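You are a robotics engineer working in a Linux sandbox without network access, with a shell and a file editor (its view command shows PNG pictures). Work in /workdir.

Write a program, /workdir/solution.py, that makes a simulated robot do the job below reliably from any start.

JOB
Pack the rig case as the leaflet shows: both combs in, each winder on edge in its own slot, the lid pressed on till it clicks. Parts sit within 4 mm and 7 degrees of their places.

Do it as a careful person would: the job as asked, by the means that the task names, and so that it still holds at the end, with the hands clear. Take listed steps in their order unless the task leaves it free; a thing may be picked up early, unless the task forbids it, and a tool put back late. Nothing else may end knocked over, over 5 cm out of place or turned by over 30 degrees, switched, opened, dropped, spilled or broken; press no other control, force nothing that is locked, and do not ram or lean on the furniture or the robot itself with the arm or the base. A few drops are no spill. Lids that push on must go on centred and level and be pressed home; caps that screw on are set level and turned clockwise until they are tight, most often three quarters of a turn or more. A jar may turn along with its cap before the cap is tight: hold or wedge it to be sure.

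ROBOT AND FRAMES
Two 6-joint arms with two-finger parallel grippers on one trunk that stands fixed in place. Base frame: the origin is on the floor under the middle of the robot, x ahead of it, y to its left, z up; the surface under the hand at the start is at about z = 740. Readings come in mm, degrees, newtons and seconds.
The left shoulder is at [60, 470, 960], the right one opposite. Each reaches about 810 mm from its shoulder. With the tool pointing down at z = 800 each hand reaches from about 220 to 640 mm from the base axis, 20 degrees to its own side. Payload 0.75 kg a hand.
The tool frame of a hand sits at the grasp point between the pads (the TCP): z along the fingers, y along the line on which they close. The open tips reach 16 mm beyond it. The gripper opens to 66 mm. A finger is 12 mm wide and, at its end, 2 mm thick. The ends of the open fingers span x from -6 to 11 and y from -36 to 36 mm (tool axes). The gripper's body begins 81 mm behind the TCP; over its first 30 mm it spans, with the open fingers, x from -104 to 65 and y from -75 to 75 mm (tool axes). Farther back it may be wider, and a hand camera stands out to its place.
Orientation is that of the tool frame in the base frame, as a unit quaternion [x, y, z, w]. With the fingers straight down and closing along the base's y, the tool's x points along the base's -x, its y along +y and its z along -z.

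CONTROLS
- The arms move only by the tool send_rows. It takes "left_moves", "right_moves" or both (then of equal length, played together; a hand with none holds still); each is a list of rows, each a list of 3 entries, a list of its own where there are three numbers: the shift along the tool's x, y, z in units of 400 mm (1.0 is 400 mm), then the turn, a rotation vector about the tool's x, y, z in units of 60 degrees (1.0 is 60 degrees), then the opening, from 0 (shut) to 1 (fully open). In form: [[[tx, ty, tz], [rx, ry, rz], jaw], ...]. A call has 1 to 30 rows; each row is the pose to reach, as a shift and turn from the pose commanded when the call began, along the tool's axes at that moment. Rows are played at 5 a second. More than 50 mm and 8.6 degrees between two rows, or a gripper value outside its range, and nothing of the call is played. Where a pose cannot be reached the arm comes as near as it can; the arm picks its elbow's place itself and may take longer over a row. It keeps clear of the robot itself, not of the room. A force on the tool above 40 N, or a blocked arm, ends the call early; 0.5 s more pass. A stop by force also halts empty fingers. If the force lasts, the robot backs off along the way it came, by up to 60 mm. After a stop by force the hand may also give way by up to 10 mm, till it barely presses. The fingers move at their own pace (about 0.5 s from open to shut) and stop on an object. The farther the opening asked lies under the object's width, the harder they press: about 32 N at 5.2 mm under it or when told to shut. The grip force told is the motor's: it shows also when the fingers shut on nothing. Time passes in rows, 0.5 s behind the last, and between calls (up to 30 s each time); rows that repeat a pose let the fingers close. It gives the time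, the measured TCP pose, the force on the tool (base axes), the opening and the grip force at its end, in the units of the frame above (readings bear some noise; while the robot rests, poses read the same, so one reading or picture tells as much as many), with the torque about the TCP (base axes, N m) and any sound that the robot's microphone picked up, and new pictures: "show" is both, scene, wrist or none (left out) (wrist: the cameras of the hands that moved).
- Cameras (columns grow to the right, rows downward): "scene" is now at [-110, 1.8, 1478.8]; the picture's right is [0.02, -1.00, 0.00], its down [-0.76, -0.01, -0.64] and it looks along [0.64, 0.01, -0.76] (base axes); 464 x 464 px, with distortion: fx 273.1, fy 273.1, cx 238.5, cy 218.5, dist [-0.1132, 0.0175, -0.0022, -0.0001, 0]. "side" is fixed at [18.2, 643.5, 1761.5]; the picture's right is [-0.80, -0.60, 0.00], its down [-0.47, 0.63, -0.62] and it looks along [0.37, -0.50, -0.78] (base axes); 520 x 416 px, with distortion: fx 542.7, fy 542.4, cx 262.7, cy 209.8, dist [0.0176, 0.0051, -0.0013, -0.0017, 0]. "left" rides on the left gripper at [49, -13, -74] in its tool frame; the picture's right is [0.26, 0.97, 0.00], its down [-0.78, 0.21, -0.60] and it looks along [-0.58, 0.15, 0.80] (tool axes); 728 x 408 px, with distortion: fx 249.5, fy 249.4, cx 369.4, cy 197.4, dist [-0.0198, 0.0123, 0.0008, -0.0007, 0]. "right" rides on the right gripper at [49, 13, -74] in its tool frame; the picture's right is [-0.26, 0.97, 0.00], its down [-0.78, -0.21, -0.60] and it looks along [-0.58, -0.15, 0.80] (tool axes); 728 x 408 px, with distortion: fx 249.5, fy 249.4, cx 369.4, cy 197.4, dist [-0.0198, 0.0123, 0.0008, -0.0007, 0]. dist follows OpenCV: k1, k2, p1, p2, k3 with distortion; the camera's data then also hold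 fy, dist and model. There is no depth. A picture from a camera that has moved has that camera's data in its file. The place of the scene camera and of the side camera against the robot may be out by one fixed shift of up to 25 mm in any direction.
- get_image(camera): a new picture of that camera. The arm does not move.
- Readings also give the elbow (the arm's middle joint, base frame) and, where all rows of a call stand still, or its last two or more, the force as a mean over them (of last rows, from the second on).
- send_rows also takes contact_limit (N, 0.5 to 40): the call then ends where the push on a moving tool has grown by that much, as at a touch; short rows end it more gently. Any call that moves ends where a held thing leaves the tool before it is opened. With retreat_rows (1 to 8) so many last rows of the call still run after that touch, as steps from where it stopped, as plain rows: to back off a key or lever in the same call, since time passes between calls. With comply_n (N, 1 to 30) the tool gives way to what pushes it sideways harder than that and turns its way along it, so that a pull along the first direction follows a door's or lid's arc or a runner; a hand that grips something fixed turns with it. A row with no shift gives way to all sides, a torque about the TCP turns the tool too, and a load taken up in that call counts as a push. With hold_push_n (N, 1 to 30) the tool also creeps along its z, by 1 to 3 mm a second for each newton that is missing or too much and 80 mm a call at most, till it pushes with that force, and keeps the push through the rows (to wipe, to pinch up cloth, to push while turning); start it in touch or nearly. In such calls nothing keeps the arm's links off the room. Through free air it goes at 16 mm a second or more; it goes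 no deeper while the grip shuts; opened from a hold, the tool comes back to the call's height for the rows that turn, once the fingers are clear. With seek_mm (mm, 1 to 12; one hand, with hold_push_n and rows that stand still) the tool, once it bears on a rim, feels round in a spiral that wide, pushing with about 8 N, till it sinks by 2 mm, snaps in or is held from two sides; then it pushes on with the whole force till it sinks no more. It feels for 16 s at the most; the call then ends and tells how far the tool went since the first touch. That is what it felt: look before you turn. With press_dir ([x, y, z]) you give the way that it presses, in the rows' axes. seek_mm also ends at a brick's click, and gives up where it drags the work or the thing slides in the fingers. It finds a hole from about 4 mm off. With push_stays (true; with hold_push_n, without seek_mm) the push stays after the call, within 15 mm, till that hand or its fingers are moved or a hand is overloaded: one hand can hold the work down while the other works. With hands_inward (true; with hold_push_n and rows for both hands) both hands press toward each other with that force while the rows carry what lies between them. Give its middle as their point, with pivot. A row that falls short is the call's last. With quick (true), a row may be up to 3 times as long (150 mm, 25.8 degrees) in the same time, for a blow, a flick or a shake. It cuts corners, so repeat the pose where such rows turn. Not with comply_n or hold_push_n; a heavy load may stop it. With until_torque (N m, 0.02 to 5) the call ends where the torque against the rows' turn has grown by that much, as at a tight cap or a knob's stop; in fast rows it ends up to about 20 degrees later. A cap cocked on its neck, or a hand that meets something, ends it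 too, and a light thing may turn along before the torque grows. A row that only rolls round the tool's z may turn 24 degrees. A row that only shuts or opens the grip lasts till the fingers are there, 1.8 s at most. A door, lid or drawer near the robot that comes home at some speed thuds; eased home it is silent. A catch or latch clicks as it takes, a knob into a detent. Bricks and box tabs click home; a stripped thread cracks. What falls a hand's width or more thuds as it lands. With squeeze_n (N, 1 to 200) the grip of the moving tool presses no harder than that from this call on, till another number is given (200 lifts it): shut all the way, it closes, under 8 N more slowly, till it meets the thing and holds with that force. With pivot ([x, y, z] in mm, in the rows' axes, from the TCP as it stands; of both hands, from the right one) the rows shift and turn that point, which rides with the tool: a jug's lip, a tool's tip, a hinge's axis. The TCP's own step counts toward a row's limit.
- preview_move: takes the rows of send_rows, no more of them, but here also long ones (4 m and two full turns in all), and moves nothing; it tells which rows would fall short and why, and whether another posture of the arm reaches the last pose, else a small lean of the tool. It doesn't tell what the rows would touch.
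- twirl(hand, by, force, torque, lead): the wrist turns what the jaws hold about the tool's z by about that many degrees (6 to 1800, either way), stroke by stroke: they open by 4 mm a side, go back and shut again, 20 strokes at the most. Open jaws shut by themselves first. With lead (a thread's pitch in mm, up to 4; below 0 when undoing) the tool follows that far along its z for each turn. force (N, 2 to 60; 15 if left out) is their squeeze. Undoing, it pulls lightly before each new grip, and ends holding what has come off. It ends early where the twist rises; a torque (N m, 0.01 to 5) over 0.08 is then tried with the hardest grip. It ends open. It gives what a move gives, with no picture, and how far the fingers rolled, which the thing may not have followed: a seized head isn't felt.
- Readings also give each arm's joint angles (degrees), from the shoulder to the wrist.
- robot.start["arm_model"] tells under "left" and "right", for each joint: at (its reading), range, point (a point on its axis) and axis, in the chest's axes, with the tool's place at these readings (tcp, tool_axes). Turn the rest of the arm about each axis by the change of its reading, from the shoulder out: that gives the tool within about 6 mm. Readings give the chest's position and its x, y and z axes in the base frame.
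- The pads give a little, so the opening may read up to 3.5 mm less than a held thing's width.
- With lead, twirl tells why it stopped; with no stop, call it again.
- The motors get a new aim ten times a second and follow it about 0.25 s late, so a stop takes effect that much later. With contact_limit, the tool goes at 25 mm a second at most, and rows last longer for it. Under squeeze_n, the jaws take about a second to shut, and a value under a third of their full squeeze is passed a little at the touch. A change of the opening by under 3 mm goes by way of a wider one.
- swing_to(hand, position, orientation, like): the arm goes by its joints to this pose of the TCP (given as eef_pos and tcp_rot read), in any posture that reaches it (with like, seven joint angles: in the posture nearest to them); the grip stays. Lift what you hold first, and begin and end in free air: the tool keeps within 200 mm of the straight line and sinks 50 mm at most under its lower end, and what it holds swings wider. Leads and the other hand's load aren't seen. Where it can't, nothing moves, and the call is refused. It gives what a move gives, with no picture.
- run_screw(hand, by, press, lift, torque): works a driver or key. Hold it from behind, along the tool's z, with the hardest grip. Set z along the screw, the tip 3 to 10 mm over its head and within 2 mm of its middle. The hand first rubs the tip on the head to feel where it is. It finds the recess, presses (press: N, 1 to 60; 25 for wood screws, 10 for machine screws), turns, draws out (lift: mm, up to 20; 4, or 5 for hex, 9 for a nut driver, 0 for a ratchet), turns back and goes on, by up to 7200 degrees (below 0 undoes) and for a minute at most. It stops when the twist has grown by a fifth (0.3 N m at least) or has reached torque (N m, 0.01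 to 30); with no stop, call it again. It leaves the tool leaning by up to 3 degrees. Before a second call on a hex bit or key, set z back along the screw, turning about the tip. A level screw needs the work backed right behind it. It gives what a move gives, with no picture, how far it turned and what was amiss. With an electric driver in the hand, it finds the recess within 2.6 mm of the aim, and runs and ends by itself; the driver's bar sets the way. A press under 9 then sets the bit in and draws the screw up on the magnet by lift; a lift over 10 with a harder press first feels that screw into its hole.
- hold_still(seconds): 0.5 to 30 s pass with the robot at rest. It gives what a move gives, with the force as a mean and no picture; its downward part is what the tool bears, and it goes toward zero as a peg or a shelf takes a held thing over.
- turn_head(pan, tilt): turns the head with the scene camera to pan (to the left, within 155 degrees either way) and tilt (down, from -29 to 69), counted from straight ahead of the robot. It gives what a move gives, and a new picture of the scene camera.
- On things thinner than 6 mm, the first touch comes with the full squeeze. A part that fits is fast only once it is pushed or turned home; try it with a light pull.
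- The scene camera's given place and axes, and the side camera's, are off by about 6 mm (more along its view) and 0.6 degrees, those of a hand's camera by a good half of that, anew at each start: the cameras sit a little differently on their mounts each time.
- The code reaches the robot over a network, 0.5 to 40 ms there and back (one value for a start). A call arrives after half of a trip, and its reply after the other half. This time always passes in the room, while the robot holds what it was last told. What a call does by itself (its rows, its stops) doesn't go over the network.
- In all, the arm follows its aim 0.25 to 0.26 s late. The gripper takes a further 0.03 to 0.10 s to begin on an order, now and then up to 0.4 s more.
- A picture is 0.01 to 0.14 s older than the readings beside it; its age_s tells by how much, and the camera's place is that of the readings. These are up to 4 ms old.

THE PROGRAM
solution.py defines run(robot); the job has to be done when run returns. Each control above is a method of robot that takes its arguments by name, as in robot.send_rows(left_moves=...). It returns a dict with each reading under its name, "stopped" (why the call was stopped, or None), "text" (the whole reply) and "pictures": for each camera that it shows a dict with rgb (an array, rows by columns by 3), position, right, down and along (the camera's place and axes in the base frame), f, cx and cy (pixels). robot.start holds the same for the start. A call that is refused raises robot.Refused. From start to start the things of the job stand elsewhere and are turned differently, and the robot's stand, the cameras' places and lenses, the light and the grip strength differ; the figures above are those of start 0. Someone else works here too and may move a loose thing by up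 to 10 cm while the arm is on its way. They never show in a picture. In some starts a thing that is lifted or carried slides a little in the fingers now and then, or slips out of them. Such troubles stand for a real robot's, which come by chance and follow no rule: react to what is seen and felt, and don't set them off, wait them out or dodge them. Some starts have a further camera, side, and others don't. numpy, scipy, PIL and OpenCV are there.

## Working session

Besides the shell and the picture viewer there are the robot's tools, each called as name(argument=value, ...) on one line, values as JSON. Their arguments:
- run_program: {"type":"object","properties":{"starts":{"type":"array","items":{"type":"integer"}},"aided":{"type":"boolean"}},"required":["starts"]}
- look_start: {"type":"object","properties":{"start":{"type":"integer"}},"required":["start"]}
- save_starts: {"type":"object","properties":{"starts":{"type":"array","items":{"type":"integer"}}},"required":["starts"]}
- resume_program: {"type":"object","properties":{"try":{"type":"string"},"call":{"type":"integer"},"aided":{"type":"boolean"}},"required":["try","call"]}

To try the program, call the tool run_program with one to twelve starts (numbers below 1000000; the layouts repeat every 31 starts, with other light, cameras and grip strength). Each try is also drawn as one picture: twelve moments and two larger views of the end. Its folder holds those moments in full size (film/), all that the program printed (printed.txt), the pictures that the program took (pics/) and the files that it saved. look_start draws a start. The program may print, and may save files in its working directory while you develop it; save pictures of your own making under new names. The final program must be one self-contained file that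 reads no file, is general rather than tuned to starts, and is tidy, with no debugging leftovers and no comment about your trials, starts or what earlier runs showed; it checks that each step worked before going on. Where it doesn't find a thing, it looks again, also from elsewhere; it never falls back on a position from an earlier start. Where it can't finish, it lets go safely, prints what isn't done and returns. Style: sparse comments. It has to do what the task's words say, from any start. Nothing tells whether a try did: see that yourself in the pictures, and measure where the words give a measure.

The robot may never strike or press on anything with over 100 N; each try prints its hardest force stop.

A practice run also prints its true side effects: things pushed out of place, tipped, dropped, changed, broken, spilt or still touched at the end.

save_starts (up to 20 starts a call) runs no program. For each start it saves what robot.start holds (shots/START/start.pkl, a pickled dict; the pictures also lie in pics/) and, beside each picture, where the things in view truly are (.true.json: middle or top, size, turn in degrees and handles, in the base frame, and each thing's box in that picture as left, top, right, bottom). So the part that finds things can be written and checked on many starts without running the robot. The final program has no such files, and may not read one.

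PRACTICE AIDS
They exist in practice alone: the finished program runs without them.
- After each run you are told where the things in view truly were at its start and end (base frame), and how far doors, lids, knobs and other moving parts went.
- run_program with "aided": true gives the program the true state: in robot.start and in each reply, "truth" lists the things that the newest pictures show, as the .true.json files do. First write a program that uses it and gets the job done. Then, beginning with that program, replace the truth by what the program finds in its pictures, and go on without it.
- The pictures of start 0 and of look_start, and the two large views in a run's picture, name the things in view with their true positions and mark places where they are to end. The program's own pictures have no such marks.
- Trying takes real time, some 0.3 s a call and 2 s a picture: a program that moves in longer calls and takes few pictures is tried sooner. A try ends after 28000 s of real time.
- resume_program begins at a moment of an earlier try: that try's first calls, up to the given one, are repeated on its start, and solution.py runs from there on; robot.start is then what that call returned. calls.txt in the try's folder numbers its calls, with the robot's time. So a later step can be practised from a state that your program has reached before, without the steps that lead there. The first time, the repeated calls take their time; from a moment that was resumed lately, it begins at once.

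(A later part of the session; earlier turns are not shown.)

```bash
cd /workdir && wc src/*.py rec.py && cat mk.sh && cat src/a_geom.py src/b_vision.py
```

```text
  167   742  5383 src/a_geom.py
  345  2214 17967 src/b_vision.py
   51   371  2531 src/c_fingers.py
  148   921  6882 src/d_kit.py
  176  1166  8963 src/e_arm.py
  199  1040  9159 src/f_cell.py
  265  1705 14195 src/g_find.py
  141  1032  7374 src/h_plan.py
  169   897  7197 src/i_pack.py
   96   398  3619 src/j_run.py
   73   258  4366 rec.py
 1830 10744 87636 total
#!/bin/bash
# mk.sh [extra files] : dev build
cd /workdir; (echo "import os; os.environ['OMP_NUM_THREADS']=os.environ['OPENBLAS_NUM_THREADS']='1'"; cat src/*.py "$@" rec.py) > solution.py; python3 -m py_compile solution.py
import collections
import contextlib
import copy
import itertools

import cv2
import numpy as np
from scipy import ndimage, optimize
from scipy.spatial.transform import Rotation

DEG = np.pi / 180
EX, EY, EZ = np.eye(3)
SIDES = (-1, 1)


# ---------------------------------------------------------------- geometry

def rot(vector):
    return cv2.Rodrigues(np.asarray(vector, float))[0]


def rotvec(R):
    return Rotation.from_matrix(R[:3, :3]).as_rotvec()


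def pose(p=(0, 0, 0), R=None):
    T = np.eye(4)
    T[:3, 3] = p
    if R is not None:
        T[:3, :3] = R
    return T


def turn(axis, degrees):
    return pose(R=rot(np.asarray(axis) * degrees * DEG))


def inv(T):
    return pose(-T[:3, :3].T @ T[:3, 3], T[:3, :3].T)


def apply(T, points):
    if T.ndim > 2:
        return points @ np.swapaxes(T[..., :3, :3], -1, -2) + T[..., None, :3, 3]
    return np.asarray(points) @ T[:3, :3].T + T[:3, 3]


def shifted(T, offset):
    return pose(offset) @ T


def about(point, T):
    return pose(point) @ T @ pose(-np.asarray(point))


def nudged(T, twist):
    """T shifted by twist[:3] and turned about its own origin by twist[3:], in outer axes."""
    return pose(T[:3, 3] + twist[:3], rot(twist[3:]) @ T[:3, :3])


def gap(A, B):
    """The twist that nudges A onto B."""
    return np.r_[B[:3, 3] - A[:3, 3], rotvec(B[:3, :3] @ A[:3, :3].T)]


def norm(v):
    return np.linalg.norm(v, axis=-1)


def unit(v):
    return v / np.maximum(norm(v), 1e-9)[..., None]


def apart(A, B):
    """The distance in mm and the angle in degrees between two poses."""
    twist = gap(A, B)
    return norm(twist[:3]), norm(twist[3:]) / DEG


def cheapest(options):
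    return min(options, key=lambda option: option[0])


def lattice(lo, hi, step=np.inf):
    """Points that fill a box, no farther apart than `step`; by default just its corners."""
    counts = np.maximum(np.ceil((np.asarray(hi) - lo) / step), 1).astype(int) + 1
    return np.stack(np.meshgrid(*map(np.linspace, lo, hi, counts), indexing='ij'), -1).reshape(-1, len(lo))


def disc(radius):
    return cv2.getStructuringElement(cv2.MORPH_ELLIPSE, (2 * radius + 1,) * 2)


def lever(offset):
    """Maps a twist about one point to the same motion about a point `offset` away."""
    M = np.eye(6)
    M[:3, 3:] = np.cross(np.eye(3), offset).T
    return M


def twice(T):
    return np.kron(np.eye(2), T[:3, :3])


def spread(mm, degrees, T=np.eye(3)):
    """A twist covariance from deviations along and about the axes of T."""
    deviations = np.r_[np.broadcast_to(mm, 3), np.broadcast_to(degrees, 3) * DEG]
    return twice(T) @ np.diag(deviations ** 2) @ twice(T).T


class Kinematics:
    """A turret, shoulder and elbow with a spherical wrist; the turret angle counts to the left."""

    JOINTS = [0, 1, 3, 4, 5, 6]

    def __init__(self, model, chest):
        points = np.array(model['point'], float) + chest
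        self.sign = np.ones(6)
        self.sign[[0, 3, 5]] = np.sign(model['axis'][0][2])
        self.limits = np.sort(np.array(model['range'])[self.JOINTS] * self.sign[:, None]) * DEG
        self.shoulder = points[1]
        upper = points[3] - points[1]
        self.upper, self.fore = norm(upper), norm(points[5] - points[3])
        self.hand = norm(np.array(model['tcp']) + chest - points[5])
        heading = model['at'][0] * self.sign[0] * DEG
        outward = upper @ [np.cos(heading), np.sin(heading), 0]
        self.bend = np.arctan2(outward, upper[2]) - model['at'][1] * DEG

    def angles(self, reading):
        return np.array(reading)[self.JOINTS] * self.sign * DEG

    def chain(self, q):
        """The tool's pose, with a point on each joint's axis and the axes."""
        R0 = rot(EZ * q[0])
        elbow = self.shoulder + R0 @ rot(EY * (q[1] + self.bend)) @ EZ * self.upper
        R2 = R0 @ rot(EY * (q[1] + q[2]))
        wrist = elbow + R2[:, 2] * self.fore
        R3 = R2 @ rot(EZ * q[3])
        R = R3 @ rot(EY * q[4]) @ rot(EZ * q[5])
        points = np.array([self.shoulder, self.shoulder, elbow, wrist, wrist, wrist])
        axes = np.array([EZ, R0[:, 1], R0[:, 1], R2[:, 2], R3[:, 1], R[:, 2]])
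        return pose(wrist + R[:, 2] * self.hand, R), points, axes

    def forward(self, q):
        return self.chain(q)[0]

    def jacobian(self, q):
        T, points, axes = self.chain(q)
        return np.vstack([np.cross(axes, T[:3, 3] - points).T, axes.T])

    def inverse(self, T):
        """Joint angles for a pose or a stack of poses; NaN where the arm is too short."""
        R = T[..., :3, :3]
        w = T[..., :3, 3] - R[..., 2] * self.hand - self.shoulder
        a, b, d = self.upper, self.fore, norm(w)
        with np.errstate(invalid='ignore'):
            q0 = np.arctan2(w[..., 1], w[..., 0])
            slope = np.arccos(w[..., 2] / d)
            q1 = slope - np.arccos((a * a + d * d - b * b) / (2 * a * d)) - self.bend
            q12 = slope + np.arccos((b * b + d * d - a * a) / (2 * b * d))
        c0, s0, c, s = np.cos(q0), np.sin(q0), np.cos(q12), np.sin(q12)
        rows = [[c0 * c, s0 * c, -s], [-s0, c0, 0 * c], [c0 * s, s0 * s, c]]
        W = np.moveaxis(np.array(rows), (0, 1), (-2, -1)) @ R
        q3 = np.arctan2(W[..., 1, 2], W[..., 0, 2])
        q4 = np.arccos(np.clip(W[..., 2, 2], -1, 1))
        q5 = np.arctan2(W[..., 2, 1], -W[..., 2, 0])
        return np.stack([q0, q1, q12 - q1, q3, q4, q5], -1)


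# ---------------------------------------------------------------- edge fitting

PAINTS = {
    'none': (90, 90, 90), 'table': (175, 140, 100), 'board': (118, 122, 118), 'line': (190, 192, 188),
    'block': (175, 142, 95), 'case': (48, 49, 53), 'rib': (105, 107, 112), 'comb': (205, 205, 200),
    'mat': (84, 85, 89), 'pane': (62, 76, 76), 'paper': (210, 210, 210), 'red': (170, 38, 42), 'orange': (220, 112, 40),
    'yellow': (205, 172, 38), 'green': (48, 128, 58), 'blue': (34, 76, 168),
}
HUES = {'red': (8, 45, .35), 'orange': (48, 71, .52), 'yellow': (75, 108, .4),
        'green': (115, 190, .25), 'blue': (205, 260, .25)}
PAINT = {name: i for i, name in enumerate(PAINTS)}
OPPONENT = np.array([[1 / 3, 1, .5], [1 / 3, -1, .5], [1 / 3, 0, -1]], np.float32)
SIDE_SHADE = -0.45


def features(rgb):
    """Log brightness, red against green, yellow against blue."""
    return np.log(np.asarray(rgb, np.float32) + 12) @ OPPONENT


LOOKS = features(list(PAINTS.values()))


def colour_masks(looks):
    """Which pixels show each colour, given their features relative to grey."""
    hue, purity = np.arctan2(looks[..., 2], looks[..., 1]) / DEG % 360, norm(looks[..., 1:])
    return {colour: (hue > a) & (hue < b) & (purity > least) for colour, (a, b, least) in HUES.items()}


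def box(x, y, z, paint):
    return [min(x), min(y), min(z), max(x), max(y), max(z), PAINT[paint]]


class Shape:
    """A rigid set of boxes with points strewn along their edges."""

    def __init__(self, boxes, step=1.5):
        boxes = np.array(boxes, float)
        self.lo, self.hi, self.paint = boxes[:, :3], boxes[:, 3:6], boxes[:, 6].astype(int)
        self.extent, self.panes = np.array([self.lo.min(0), self.hi.max(0)]), self.paint == PAINT['pane']
        rows = []
        for i, size in enumerate(self.hi - self.lo):
            if self.paint[i] == PAINT['table']:
                continue
            for axis, a, b in itertools.product(range(3), (0, 1), (0, 1)):
                pitch = step if size[axis] < 300 else 2 * step
                n = int(round(size[axis] / pitch))
                part = np.tile(np.r_[np.roll([0., a, b], axis), axis, i, pitch, len(rows)], (n, 1))
                part[:, axis] = (np.arange(n) + .5) / max(n, 1)
                rows.append(part)
        rows = np.vstack(rows)
        fraction, owner = rows[:, :3], rows[:, 4].astype(int)
        self.points = self.lo[owner] + fraction * (self.hi - self.lo)[owner]
        self.along = np.eye(3)[rows[:, 3].astype(int)]
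        self.faces = (2 * fraction - 1) * (1 - self.along)
        self.step, self.edge = rows[:, 5], rows[:, 6].astype(int)


def slabs(origin, rays, lo, hi):
    step = 1 / np.where(abs(rays) < 1e-7, 1e-7, rays).astype(np.float32).T[:, :, None]
    a = (lo - origin).astype(np.float32).T[:, None] * step
    b = (hi - origin).astype(np.float32).T[:, None] * step
    enter = np.minimum(a, b)
    near, far = enter.max(0), np.maximum(a, b).min(0)
    return np.where((near <= far) & (far > 0), near, np.inf), enter


def cast(origin, rays, bodies):
    """What each ray meets first among (shape, pose) pairs: distance, paint, body, how far the face looks up."""
    depth, upward = np.full(len(rays), np.inf), np.ones(len(rays))
    paint, owner = np.zeros(len(rays), int), np.full(len(rays), -1)
    for k, (shape, T) in enumerate(bodies):
        o, d = apply(inv(T), origin), rays @ T[:3, :3]
        i = np.flatnonzero(slabs(o, d, shape.extent[:1], shape.extent[1:])[0][:, 0] < depth)
        if not len(i):
            continue
        near, enter = slabs(o, d[i], shape.lo, shape.hi)
        near[:, shape.panes] = np.inf
        rows, first = np.arange(len(i)), near.argmin(1)
        closer = near[rows, first] < depth[i]
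        i, rows, first = i[closer], rows[closer], first[closer]
        depth[i], paint[i], owner[i] = near[rows, first], shape.paint[first], k
        axis = enter[:, rows, first].argmax(0)
        upward[i] = -np.sign(d[i, axis]) * T[2, axis]
    return depth, paint, owner, upward


def panes_crossed(origin, rays, depth, bodies):
    """How many see-through faces tint each ray; the walls of a shell show from its inside only."""
    count = np.zeros(len(rays))
    for shape, T in bodies:
        if shape.panes.any():
            d, lo, hi = rays @ T[:3, :3], shape.lo[shape.panes], shape.hi[shape.panes]
            outward = d[:, :2] @ (lo + hi).T[:2] >= 0
            count += (outward & (slabs(apply(inv(T), origin), d, lo, hi)[0] < depth[:, None])).sum(1)
    return count


class Edges:
    """Model points with their edge direction and the change of colour expected across the edge."""

    def __init__(self, points, along, change, variance=1.5):
        self.points, self.along, self.change, self.variance = points, along, change, variance
        weight = change * [0.25, 1, 1]
        self.weight = (weight / np.maximum((weight * change).sum(1), 1e-6)[:, None]).astype(np.float32)

    def __len__(self):
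        return len(self.points)

    def moved(self, T):
        return Edges(apply(T, self.points), self.along @ T[:3, :3].T, self.change, self.variance)


class Fit:
    def __init__(self, motion, cov, matched=0, shown=0):
        self.motion, self.cov, self.matched, self.shown = motion, cov, matched, shown
        self.share = matched / max(shown, 1)
        self.info, self.pull = np.zeros((6, 6)), np.zeros(6)


class View:
    """One picture with its lens, its camera's pose and the pixels that are not hidden."""

    def __init__(self, picture, reach=480., spacing=4.):
        self.reach, self.spacing = reach, spacing
        self.rgb = np.asarray(picture['rgb'], np.float32)
        self.features = features(cv2.GaussianBlur(self.rgb, (0, 0), 0.7))
        self.focal = np.array([picture['f'], picture.get('fy', picture['f'])])
        self.centre = np.array([picture['cx'], picture['cy']])
        self.dist = np.array(picture.get('dist', np.zeros(5)), float)
        u, _, vt = np.linalg.svd(np.c_[picture['right'], picture['down'], picture['along']])
        self.pose = pose(picture['position'], u @ vt)
        self.clear = np.zeros(self.rgb.shape[:2], np.uint8)
        self.clear[2:-2, 2:-2] = 1
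        looks = self.features[::4, ::4].reshape(-1, 3)
        dull = looks[(norm(looks[:, 1:]) < .22) & (looks[:, 0] > 4.4) & (looks[:, 0] < 5.45)]
        self.features[..., 1:] -= np.median(np.vstack([dull, np.zeros((200, 3))]), 0)[1:].astype(np.float32)

    def project(self, points):
        c = apply(inv(self.pose), points)
        x, y = np.moveaxis(c[..., :2] / np.maximum(c[..., 2:], 1.), -1, 0)
        k1, k2, p1, p2, k3 = self.dist
        r = np.minimum(x * x + y * y, 4)
        gain = 1 + r * (k1 + r * (k2 + r * k3))
        a, b = np.clip(x, -2, 2), np.clip(y, -2, 2)
        bent = [x * gain + 2 * p1 * a * b + p2 * (r + 2 * a * a), y * gain + p1 * (r + 2 * b * b) + 2 * p2 * a * b]
        return np.stack(bent, -1) * self.focal + self.centre

    def rays(self, pixels):
        flat = (np.asarray(pixels, float).reshape(-1, 1, 2) - self.centre) / self.focal
        xy = cv2.undistortPoints(flat, np.eye(3), self.dist)[:, 0]
        return unit(np.c_[xy, np.ones(len(xy))]) @ self.pose[:3, :3].T

    def on_level(self, pixels, z):
        rays, eye = self.rays(pixels), self.pose[:3, 3]
        return eye + rays * ((z - eye[2]) / np.minimum(rays[:, 2], -1e-3))[:, None]

    def shows(self, pixels):
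        h, w = self.clear.shape
        return self.clear[np.clip(pixels[..., 1] + .5, 0, h - 1).astype(int),
                          np.clip(pixels[..., 0] + .5, 0, w - 1).astype(int)] > 0

    def sees(self, points):
        return self.shows(self.project(points)) & ((points - self.pose[:3, 3]) @ self.pose[:3, 2] > 10)

    def hide(self, corners, margin=2):
        """Masks the convex body with these corners."""
        depth = (corners - self.pose[:3, 3]) @ self.pose[:3, 2] - 4
        cuts = [corners[i] + (corners[j] - corners[i]) * depth[i] / (depth[i] - depth[j])
                for i in np.flatnonzero(depth > 0) for j in np.flatnonzero(depth <= 0)]
        if depth.max() > 0:
            hull = cv2.convexHull(np.round(self.project(np.vstack([corners[depth > 0]] + cuts))).astype(np.int32))
            cv2.fillConvexPoly(self.clear, hull, 0)
            cv2.polylines(self.clear, [hull], True, 0, 2 * margin + 1)

    def across(self, points, along):
        """Pixels, unit normals in the picture and pixels per mm along the edge."""
        pixels = self.project(points)
        tangent = self.project(points + along * .5) - pixels
        return pixels, unit(tangent)[:, ::-1] * [1, -1], 2 * norm(tangent)

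    def edges(self, bodies, others, spacing):
        """The edges of the (shape, pose) pairs that should show among the others."""
        eye, found = self.pose[:3, 3], []
        for shape, T in bodies:
            toward, points = apply(inv(T), eye) - shape.points, apply(T, shape.points)
            i = ((shape.faces * toward).max(1) > 0) & (norm(toward) < self.reach) & self.sees(points)
            points, along = points[i], shape.along[i] @ T[:3, :3].T
            pixels, normals, scale = self.across(points, along)
            keep = np.diff(np.cumsum(scale * shape.step[i]) // spacing, prepend=0) > 0
            edge = shape.edge[i][keep]
            found.append([a[keep] for a in (points, along, pixels, normals)] + [np.bincount(edge)[edge]])
        points, along, pixels, normals, in_line = (np.concatenate(a) for a in zip(*found))
        if not len(points):
            return Edges(points, along, points)
        rays = self.rays(np.vstack([pixels - .6 * normals, pixels + .6 * normals]))
        depth, paint, owner, upward = (a.reshape(2, -1) for a in cast(eye, rays, [*bodies, *others]))
        look = LOOKS[paint].astype(float)
        look[..., 0] += SIDE_SHADE * (1 - np.clip(upward, 0, 1)) * (paint != PAINT['case'])
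        own, other = (panes_crossed(eye, rays, depth.ravel(), group).reshape(2, -1) for group in (bodies, others))
        look += (1 - .55 ** (own + other))[..., None] * (LOOKS[PAINT['pane']] - look)
        change = look[1] - look[0]
        off = depth - norm(points - eye)
        slack = 1.5 + .015 * norm(points - eye)
        solid = ((owner < len(bodies)) & (abs(off) < slack)).any(0) & (norm(change) > .25)
        keep = (solid | (own[0] != own[1]) & (norm(change) > .09)) & (off.min(0) > -slack)
        return Edges(points[keep], along[keep], change[keep], 1 + .07 * in_line[keep])

    @staticmethod
    def strip(image, pixels, normals, offsets):
        at = (pixels[:, None] + offsets[..., None] * normals[:, None]).astype(np.float32)
        return cv2.remap(image, at, None, cv2.INTER_LINEAR, borderMode=cv2.BORDER_REPLICATE), at

    def responses(self, edges, pixels, normals, reach):
        """How much each place across each edge looks like that edge, 0 to 1."""
        strip, at = self.strip(self.features, pixels, normals, np.arange(-reach - 1.5, reach + 2)[None])
        step = strip[:, 3:] - strip[:, :-3]
        response = np.einsum('ntc,nc->nt', step, edges.weight)
        scale = np.array([.5, 1, 1], np.float32)
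        agree = response * norm(edges.change * scale)[:, None] / (norm(step * scale) + .01)
        shown = self.shows(at)
        response = np.tanh(np.maximum(response - .06, 0) * 2.2) * np.clip(agree * 2 - .5, 0, 1)
        return response, shown[:, 3:] & shown[:, :-3]

    def sharpen(self, pixels, normals, offsets):
        """The steepest place of the colour step near each offset, to a fraction of a pixel."""
        grid = np.arange(-3, 3.1, .5)
        strip = self.strip(self.rgb, pixels, normals, offsets[:, None] + grid)[0]
        slope = np.einsum('ntc,nc->nt', strip[:, 2:] - strip[:, :-2], strip[:, 9] - strip[:, 3])
        slope = np.maximum(slope - .45 * slope[:, 2:-2].max(1, keepdims=True), 1e-6)
        return offsets + slope @ grid[1:-1] / slope.sum(1)

    def linearise(self, edges, motion, pivot):
        points = apply(motion, edges.points)
        pixels, normals, _ = self.across(points, edges.along @ motion[:3, :3].T)
        shift = ((self.project(points + .1 * np.eye(3)[:, None]) - pixels) * normals).sum(-1).T * 10
        return pixels, normals, np.c_[shift, np.cross(points - apply(motion, pivot), shift)]

    def search(self, edges, pivot, cov):
        """The twist about the pivot that lays the most edges on their like; an annealed random search."""
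        pixels, normals, J = self.linearise(edges, np.eye(4), pivot)
        root = np.linalg.cholesky(cov)
        _, sizes, axes = np.linalg.svd(J @ root / np.sqrt(len(J)), full_matrices=False)
        root = root @ axes.T
        A = (J @ root).T.astype(np.float32)
        reach = int(np.clip(3 * np.percentile(norm(A.T), 90), 6, 110))
        response, shown = self.responses(edges, pixels, normals, reach)
        response = np.where(shown, response, 0).astype(np.float32)
        base = np.arange(len(J)) * (2 * reach + 1)
        random = np.random.default_rng(0)
        z = np.vstack([np.zeros(6), random.normal(size=(2000, 6)) * random.uniform(.4, 1.5, (2000, 1))])
        width = np.clip(.3 * sizes[1], 1.5, 9)
        while True:
            size = 2 * int(round(width * .75)) + 1
            soft = ndimage.uniform_filter1d(ndimage.maximum_filter1d(response, size), size)
            soft = np.where(shown, soft, np.maximum(soft, .25))
            soft[:, [0, -1]] = .1
            at = np.clip(z.astype(np.float32) @ A + (reach + .5), 0, 2 * reach).astype(np.int32)
            score = soft.ravel()[at + base].mean(1) - (z * z).sum(1) * max(.003, .5 / len(J))
            best = z[np.argsort(-score)[:30]]
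            if width <= 1.5:
                return root @ best[0]
            jitter = random.normal(size=(750, 6)) * np.minimum(.5, .45 * width / np.maximum(sizes, 1e-6))
            z = np.vstack([best, np.repeat(best, 25, 0) + jitter])
            width *= .7

    def match(self, edges, pixels, normals, width):
        reach = int(2 * width + 1)
        response, shown = self.responses(edges, pixels, normals, reach)
        grid = np.arange(-reach, reach + 1)
        peaks = response * shown * (response >= ndimage.maximum_filter1d(response, 3))
        peaks[:, [0, -1]] = 0
        k = (peaks * np.exp(-.5 * (grid / (1.3 * width)) ** 2)).argmax(1)
        strength = peaks[np.arange(len(k)), k]
        return self.sharpen(pixels, normals, grid[k]), np.where(strength > .15, strength, 0), shown[:, reach]

    def fit(self, edges_at, pivot, cov, wide=True):
        """The rigid motion of a model, with prior `cov` about `pivot`, that matches the picture.

        edges_at(motion) gives the model's visible edges after such a motion."""
        twist, prior = np.zeros(6), np.linalg.inv(cov)

        def motion():
            return nudged(pose(pivot), twist) @ pose(-pivot)

        if wide:
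            edges = edges_at(motion())
            if len(edges) >= 8:
                twist = self.search(edges, pivot, cov)
        for widths in ((5, 3), (2, 1.4, 1.2)) if wide else ((2.5, 1.6, 1.2),):
            edges, start = edges_at(motion()), motion()
            if len(edges) < 8:
                return Fit(np.eye(4), cov)
            for width in widths:
                pixels, normals, J = self.linearise(edges, motion() @ inv(start), apply(start, pivot))
                offset, strength, shown = self.match(edges, pixels, normals, width)
                step = np.zeros(6)
                for _ in range(4):
                    weight = strength / (1 + ((offset - J @ step) / (.7 * width)) ** 2) ** 2 / edges.variance
                    info = J.T @ (J * weight[:, None])
                    step = np.linalg.solve(info + prior, J.T @ (weight * offset) - prior @ twist)
                twist = np.r_[twist[:3] + step[:3], rotvec(rot(step[3:]) @ rot(twist[3:]))]
        good = (strength > 0) & (abs(offset - J @ step) < 1.3)
        result = Fit(motion(), np.linalg.inv(info + prior), good.sum(), (shown | good).sum())
        result.info, result.pull = info, (info + prior) @ twist
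        result.edges, result.good = edges, good
        return result

    def locate(self, bodies, others, cov, wide=True):
        """Corrects the camera's pose against bodies that stand still."""
        guess = self.pose

        def edges_at(motion):
            self.pose = inv(motion) @ guess
            edges = self.edges(bodies, others, 1.75 * self.spacing)
            self.pose = guess
            return edges.moved(motion)

        result = self.fit(edges_at, guess[:3, 3], cov, wide)
        result.pose = inv(result.motion) @ guess
        return result

    def track(self, body, others, cov, wide=True):
        """Corrects a body's pose."""
        shape, T = body
        result = self.fit(lambda motion: self.edges([(shape, motion @ T)], others, self.spacing), T[:3, 3], cov, wide)
        result.pose = result.motion @ T
        return result

    def slide(self, thing, T, others):
        """How far along its length a coloured bar lies from T, and the length in mm that still does not agree."""
        lo, hi, eye = thing.patch[0], thing.patch[-1], self.pose[:3, 3]
        origin, marks = apply(inv(T), eye), np.arange(-hi[0] - 30, hi[0] + 30)
        points = apply(T, np.outer(marks, EX) + np.clip(origin, lo + 3.5, hi - 3.5) * [0, 1, 1])
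        rays, pixels = unit(points - eye), self.project(points)
        depth, paint, _, _ = cast(eye, rays, others)
        telling = self.sees(points) & (depth > norm(points - eye)) & (paint != PAINT[thing.colour])
        looks = cv2.remap(self.features, pixels[None].astype(np.float32), None, cv2.INTER_LINEAR)[0]
        offsets = np.outer(np.arange(-30, 30.1, .5), EX)
        covered = np.isfinite(slabs(origin, rays @ T[:3, :3], lo + offsets, hi + offsets)[0])
        wrong = (covered != colour_masks(looks)[thing.colour][:, None])[telling].sum(0)
        best = np.argmin(wrong + .3 * norm(offsets))
        return offsets[best], wrong[best]
```

```bash
cd /workdir && cat src/c_fingers.py src/d_kit.py
```

```text
# ---------------------------------------------------------------- the gripper

TIP = np.array([3., 0, 15.6])
PAD = TIP - 5 * EZ
WIDE = 66.
DOWN = turn(EY, 180)
HOUSINGS = [((-38, 38), (-75, 75), (-110, -81)), ((-34, 34), (-34, 34), (-235, -110)),
            ((-110, -34), (-24, 24), (-155, -108)), ((38, 57), (-24, 24), (-90, -69)),
            ((57, 66), (-24, 24), (-92, -81))]


def finger_edges(width):
    """The outline of both fingers as their own camera sees it, in the tool's frame."""
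    points, along, change = [], [], []
    back, front = np.array([-1.75, width / 2 - .06, 15.55]), np.array([7.86, width / 2 - .06, 15.5])
    inner, outer, thick = np.array([-.356, .098, -1]), np.array([.206, .421, -1]), 2.7 * EY
    for side in SIDES:
        for a, b, n in ((back + 55 * inner, back + 3 * inner, 30),
                        (.85 * back + .15 * front, .15 * back + .85 * front, 8),
                        (front + thick + 2 * outer, front + thick + 26 * outer, 20)):
            points.append(np.linspace(a, b, n) * [1, side, 1])
            along.append(np.tile(unit(b - a) * [1, side, 1], (n, 1)))
            change.append(np.tile(side * EX, (n, 1)))
    return Edges(np.vstack(points), np.vstack(along), np.vstack(change))


def finger_hulls(width):
    """Convex pieces that cover the fingers; each row is a level z with its x and y spans."""
    blade = [(15.8, -2, 8.2, 0, 2.9), (-55, -27, 23, 6.8, 32.5)]
    knuckle = [(-22, 0, 16, 4, 18), (-42, 0, 26, 6, 26), (-55, 0, 27, 7.5, 29), (-80, -29, 22, 8.6, 34)]
    return [np.array([(x, side * (width / 2 + y), z) for z, *s in piece for x in s[:2] for y in s[2:]])
            for piece in (blade, knuckle) for side in SIDES]


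def finger_points(width):
    shares = np.array([0, .07, .14, .22, .32, .45, .6, .8, 1])[:, None, None]
    return np.vstack([(hull[:4] + shares * (hull[4:] - hull[:4])).reshape(-1, 3) for hull in finger_hulls(width)[:2]])


HOUSING_POINTS = np.vstack([lattice(*np.transpose(spans), (25, 25, 200)) for spans in HOUSINGS])


def hand_distance(points, width):
    """How far points in the tool's frame lie from the hand; the housings count as 10 mm larger."""
    fingers = finger_points(width).reshape(2, -1, 4, 3)
    slices = np.concatenate([fingers[:, :-1:2], fingers[:, 2::2]], 2).reshape(-1, 8, 3)
    lo = np.vstack([slices.min(1), np.array(HOUSINGS)[..., 0] - 10])
    hi = np.vstack([slices.max(1), np.array(HOUSINGS)[..., 1] + 10])
    return np.min([norm(points - np.clip(points, a, b)) for a, b in zip(lo, hi)], 0)


# ---------------------------------------------------------------- the kit

COLOURS = ('red', 'orange', 'yellow', 'green', 'blue')
TABLE_HEIGHT = 740.
BOARD_THICKNESS = 12.
BAY = {'long': 45.65, 'short': -68.85}
SLOT_PITCH = 26.
CASE_FLOOR, CASE_FLANGE, CASE_RIM = 4., 18., 24.
COMB_BASE = 3.
RIMS = {'comb': (20, 12), 'long': (17, 14), 'short': (14,), 'lid': (6,)}
SHEET = pose(4 * EZ) @ turn(EY, 29)
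STRIPES = {'long': (-134, -61), 'short': (-187, -143)}
FIRST_STRIPE, STRIPE_PITCH = 35., 15.4


def board_shape():
    """The board with its racks and stops; its origin lies under the middle of the case."""
    boxes = [box((-225, 700), (-650, 750), (-40, -BOARD_THICKNESS), 'table'),
             box((-185, 135), (-390, 390), (-.4, 0), 'board'),
             box((-184.9, 134.9), (-389.9, 389.9), (-BOARD_THICKNESS, -.4), 'block')]
    for s in SIDES:
        boxes += [box((-25 + s * 155.3, -25 + s * 154.1), (-385.3, 385.3), (-.1, .02), 'line'),
                  box((-180.3, 130.3), (s * 385.3, s * 384.1), (-.1, .02), 'line'),
                  box((-44.8, 44.8), (s * 116.6, s * 124.5), (0, 7.7), 'block')]
        boxes += [box((s * 73.5, s * 81.4), (y - 19.9, y + 19.9), (0, 7.7), 'block') for y in (-80, 80)]
        boxes += [box((x + 46 * k + s * 6.2, x + 46 * k + s * 13.7), (y - 21.8, y + 21.8), (0, 7.7), 'block')
                  for k in range(5) for x, y in ((-125, 312.5), (-91, 190.2))]
    return Shape(boxes)


def case_shape():
    boxes = [box((-70, 70), (-113, 113), (0, CASE_FLOOR), 'mat'), box((-71, 71), (-25, -22), (0, 20), 'case')]
    for s in SIDES:
        boxes += [box((s * 72.3, s * 70), (-115.2, 115.2), (0, CASE_RIM), 'case'),
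                  box((-72.3, 72.3), (s * 115.2, s * 113), (0, CASE_RIM), 'case'),
                  box((s * 76.45, s * 71), (-119.5, 119.5), (15, 17.7), 'case'),
                  box((-76.45, 76.45), (s * 119.5, s * 114), (15, 17.7), 'case')]
        boxes += [box((s * 70, s * 64.05), (y + t * 15.5, y + t * 18.5), (1, 15.9), 'rib')
                  for t in SIDES for y in BAY.values()]
    return Shape(boxes)


def winder_shape(half, colour):
    rails = [box((-half, half), (-4.45, 4.45), (s * 15, s * 6.8), colour) for s in SIDES]
    return Shape(rails + [box((3.3 - half, half - 3.3), (-4.45, 4.45), (-6.8, 6.8), colour)], 1.)


def comb_shape():
    ends = [-69.4] + [k * SLOT_PITCH + s * 5.55 for k in range(-2, 3) for s in SIDES] + [69.4]
    teeth = [box(ends[i:i + 2], (-14.85, 14.85), (-5.6, 8.2), 'comb') for i in range(0, 12, 2)]
    return Shape(teeth + [box((-69.4, 69.4), (-14.85, 14.85), (-8.5, -5.6), 'comb')], 1.)


def lid_shape():
    boxes = [box((s * 43.9, s * 34.7), (-4.5, 4.5), (-1.5, 15.5), 'blue') for s in SIDES]
    boxes += [box((-44.5, 44.5), (-5.75, 5.75), (15.5, 23.2), 'blue'),
              box((-119.8, 119.8), (-76.5, 76.5), (-25, -1.5), 'pane')]
    for s in SIDES:
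        boxes += [box((-117.3, 117.3), (s * 74.05, s * 74), (-25, -5), 'pane'),
                  box((s * 117.35, s * 117.3), (-74, 74), (-25, -5), 'pane')]
    return Shape(boxes, 1.)


def leaflet_shape():
    """Steps that cover the leaning leaflet; the origin is the middle of its foot."""
    return Shape([box((12 * k, 200), (-212, 212), (0, 24 * (k + 1)), 'paper') for k in range(11)], 50.)


class Thing:
    """A loose part: x runs along it, z is up when it stands as it is packed."""

    def __init__(self, kind, colour):
        self.kind, self.colour = kind, colour
        self.winder = kind in BAY
        self.name = f'{kind} {colour} winder' if self.winder else kind
        if self.winder:
            self.shape = winder_shape(64.64 if kind == 'long' else 41.2, colour)
        else:
            self.shape = {'comb': comb_shape, 'lid': lid_shape, 'case': case_shape}[kind]()
        self.half = -self.shape.extent[0]
        self.handle = self.shape.hi[2] if kind == 'lid' else self.half
        self.hull = lattice(*self.shape.extent, (8, 12, 50))
        painted = self.shape.paint == PAINT[colour]
        self.patch = lattice(self.shape.lo[painted].min(0), self.shape.hi[painted].max(0))
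        self.pose = self.base = self.seat = None
        self.packed = False

    @property
    def body(self):
        return self.shape, self.pose

    @property
    def home(self):
        return self.base.pose @ self.seat

    @property
    def foot(self):
        return apply(self.pose, -self.half[2] * np.sign(self.pose[2, 2]) * EZ)

    def face(self, up=EZ):
        """Which long face looks most toward `up`, in quarter turns about x from the top."""
        return int(np.argmax([(self.pose @ turn(EX, 90 * k))[:3, 2] @ up for k in range(4)]))

    def likes(self, T):
        """The poses in which the part looks as it does at T."""
        turns = [np.eye(4), turn(EZ, 180)] + [turn(EX, 180), turn(EY, 180)] * self.winder
        return T @ np.array(turns)

    def check_seat(self):
        """Notes and tells whether the part was last seen in its place."""
        self.packed = False
        if self.pose is not None and self.base.pose is not None:
            self.pose = min(self.likes(self.pose), key=lambda like: apart(like, self.home)[1])
            mm, degrees = apart(self.pose, self.home)
            self.packed = mm < 2.8 and degrees < (5 if self.winder else 2)
        return self.packed


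class Terrain:
    """A height map of bodies, one cell a millimetre."""

    CORNER, CELLS = np.array([-320, -620]), np.array([760, 1240])

    def __init__(self, bodies):
        heights = np.full(self.CELLS, -BOARD_THICKNESS, np.float32)
        boxes = [apply(T, lattice(lo, hi)) for shape, T in bodies for lo, hi in zip(shape.lo, shape.hi)]
        for corners in sorted(boxes, key=lambda c: c[:, 2].max()):
            hull = cv2.convexHull(np.round(corners[:, :2] - self.CORNER)[:, ::-1].astype(np.int32))
            cv2.fillConvexPoly(heights, hull, corners[:, 2].max())
        self.maps = {0: heights}

    def height(self, points, radius=0):
        if radius not in self.maps:
            self.maps[radius] = cv2.dilate(self.maps[0], disc(radius))
        cells = np.clip(points[..., :2] - self.CORNER + .5, 0, self.CELLS - 1).astype(int)
        return self.maps[radius][cells[..., 0], cells[..., 1]]

    def depth(self, points, radius, above=0.):
        """How deep the points reach into the terrain, were it wider by `radius` and higher by `above`."""
        return np.maximum((self.height(points, radius) + above - points[..., 2]).max(-1), 0)

    def crowding(self, tools, width):
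        """A cost for each tool pose that grows as the hand comes close to things."""
        fingers, housing = apply(tools, finger_points(width)), apply(tools, HOUSING_POINTS)
        return (4 * self.depth(fingers, 1) + .3 * np.minimum(self.depth(fingers, 4), 8)
                + 4 * self.depth(housing, 8, 6) + .15 * np.minimum(self.depth(housing, 16, 16), 20))
```

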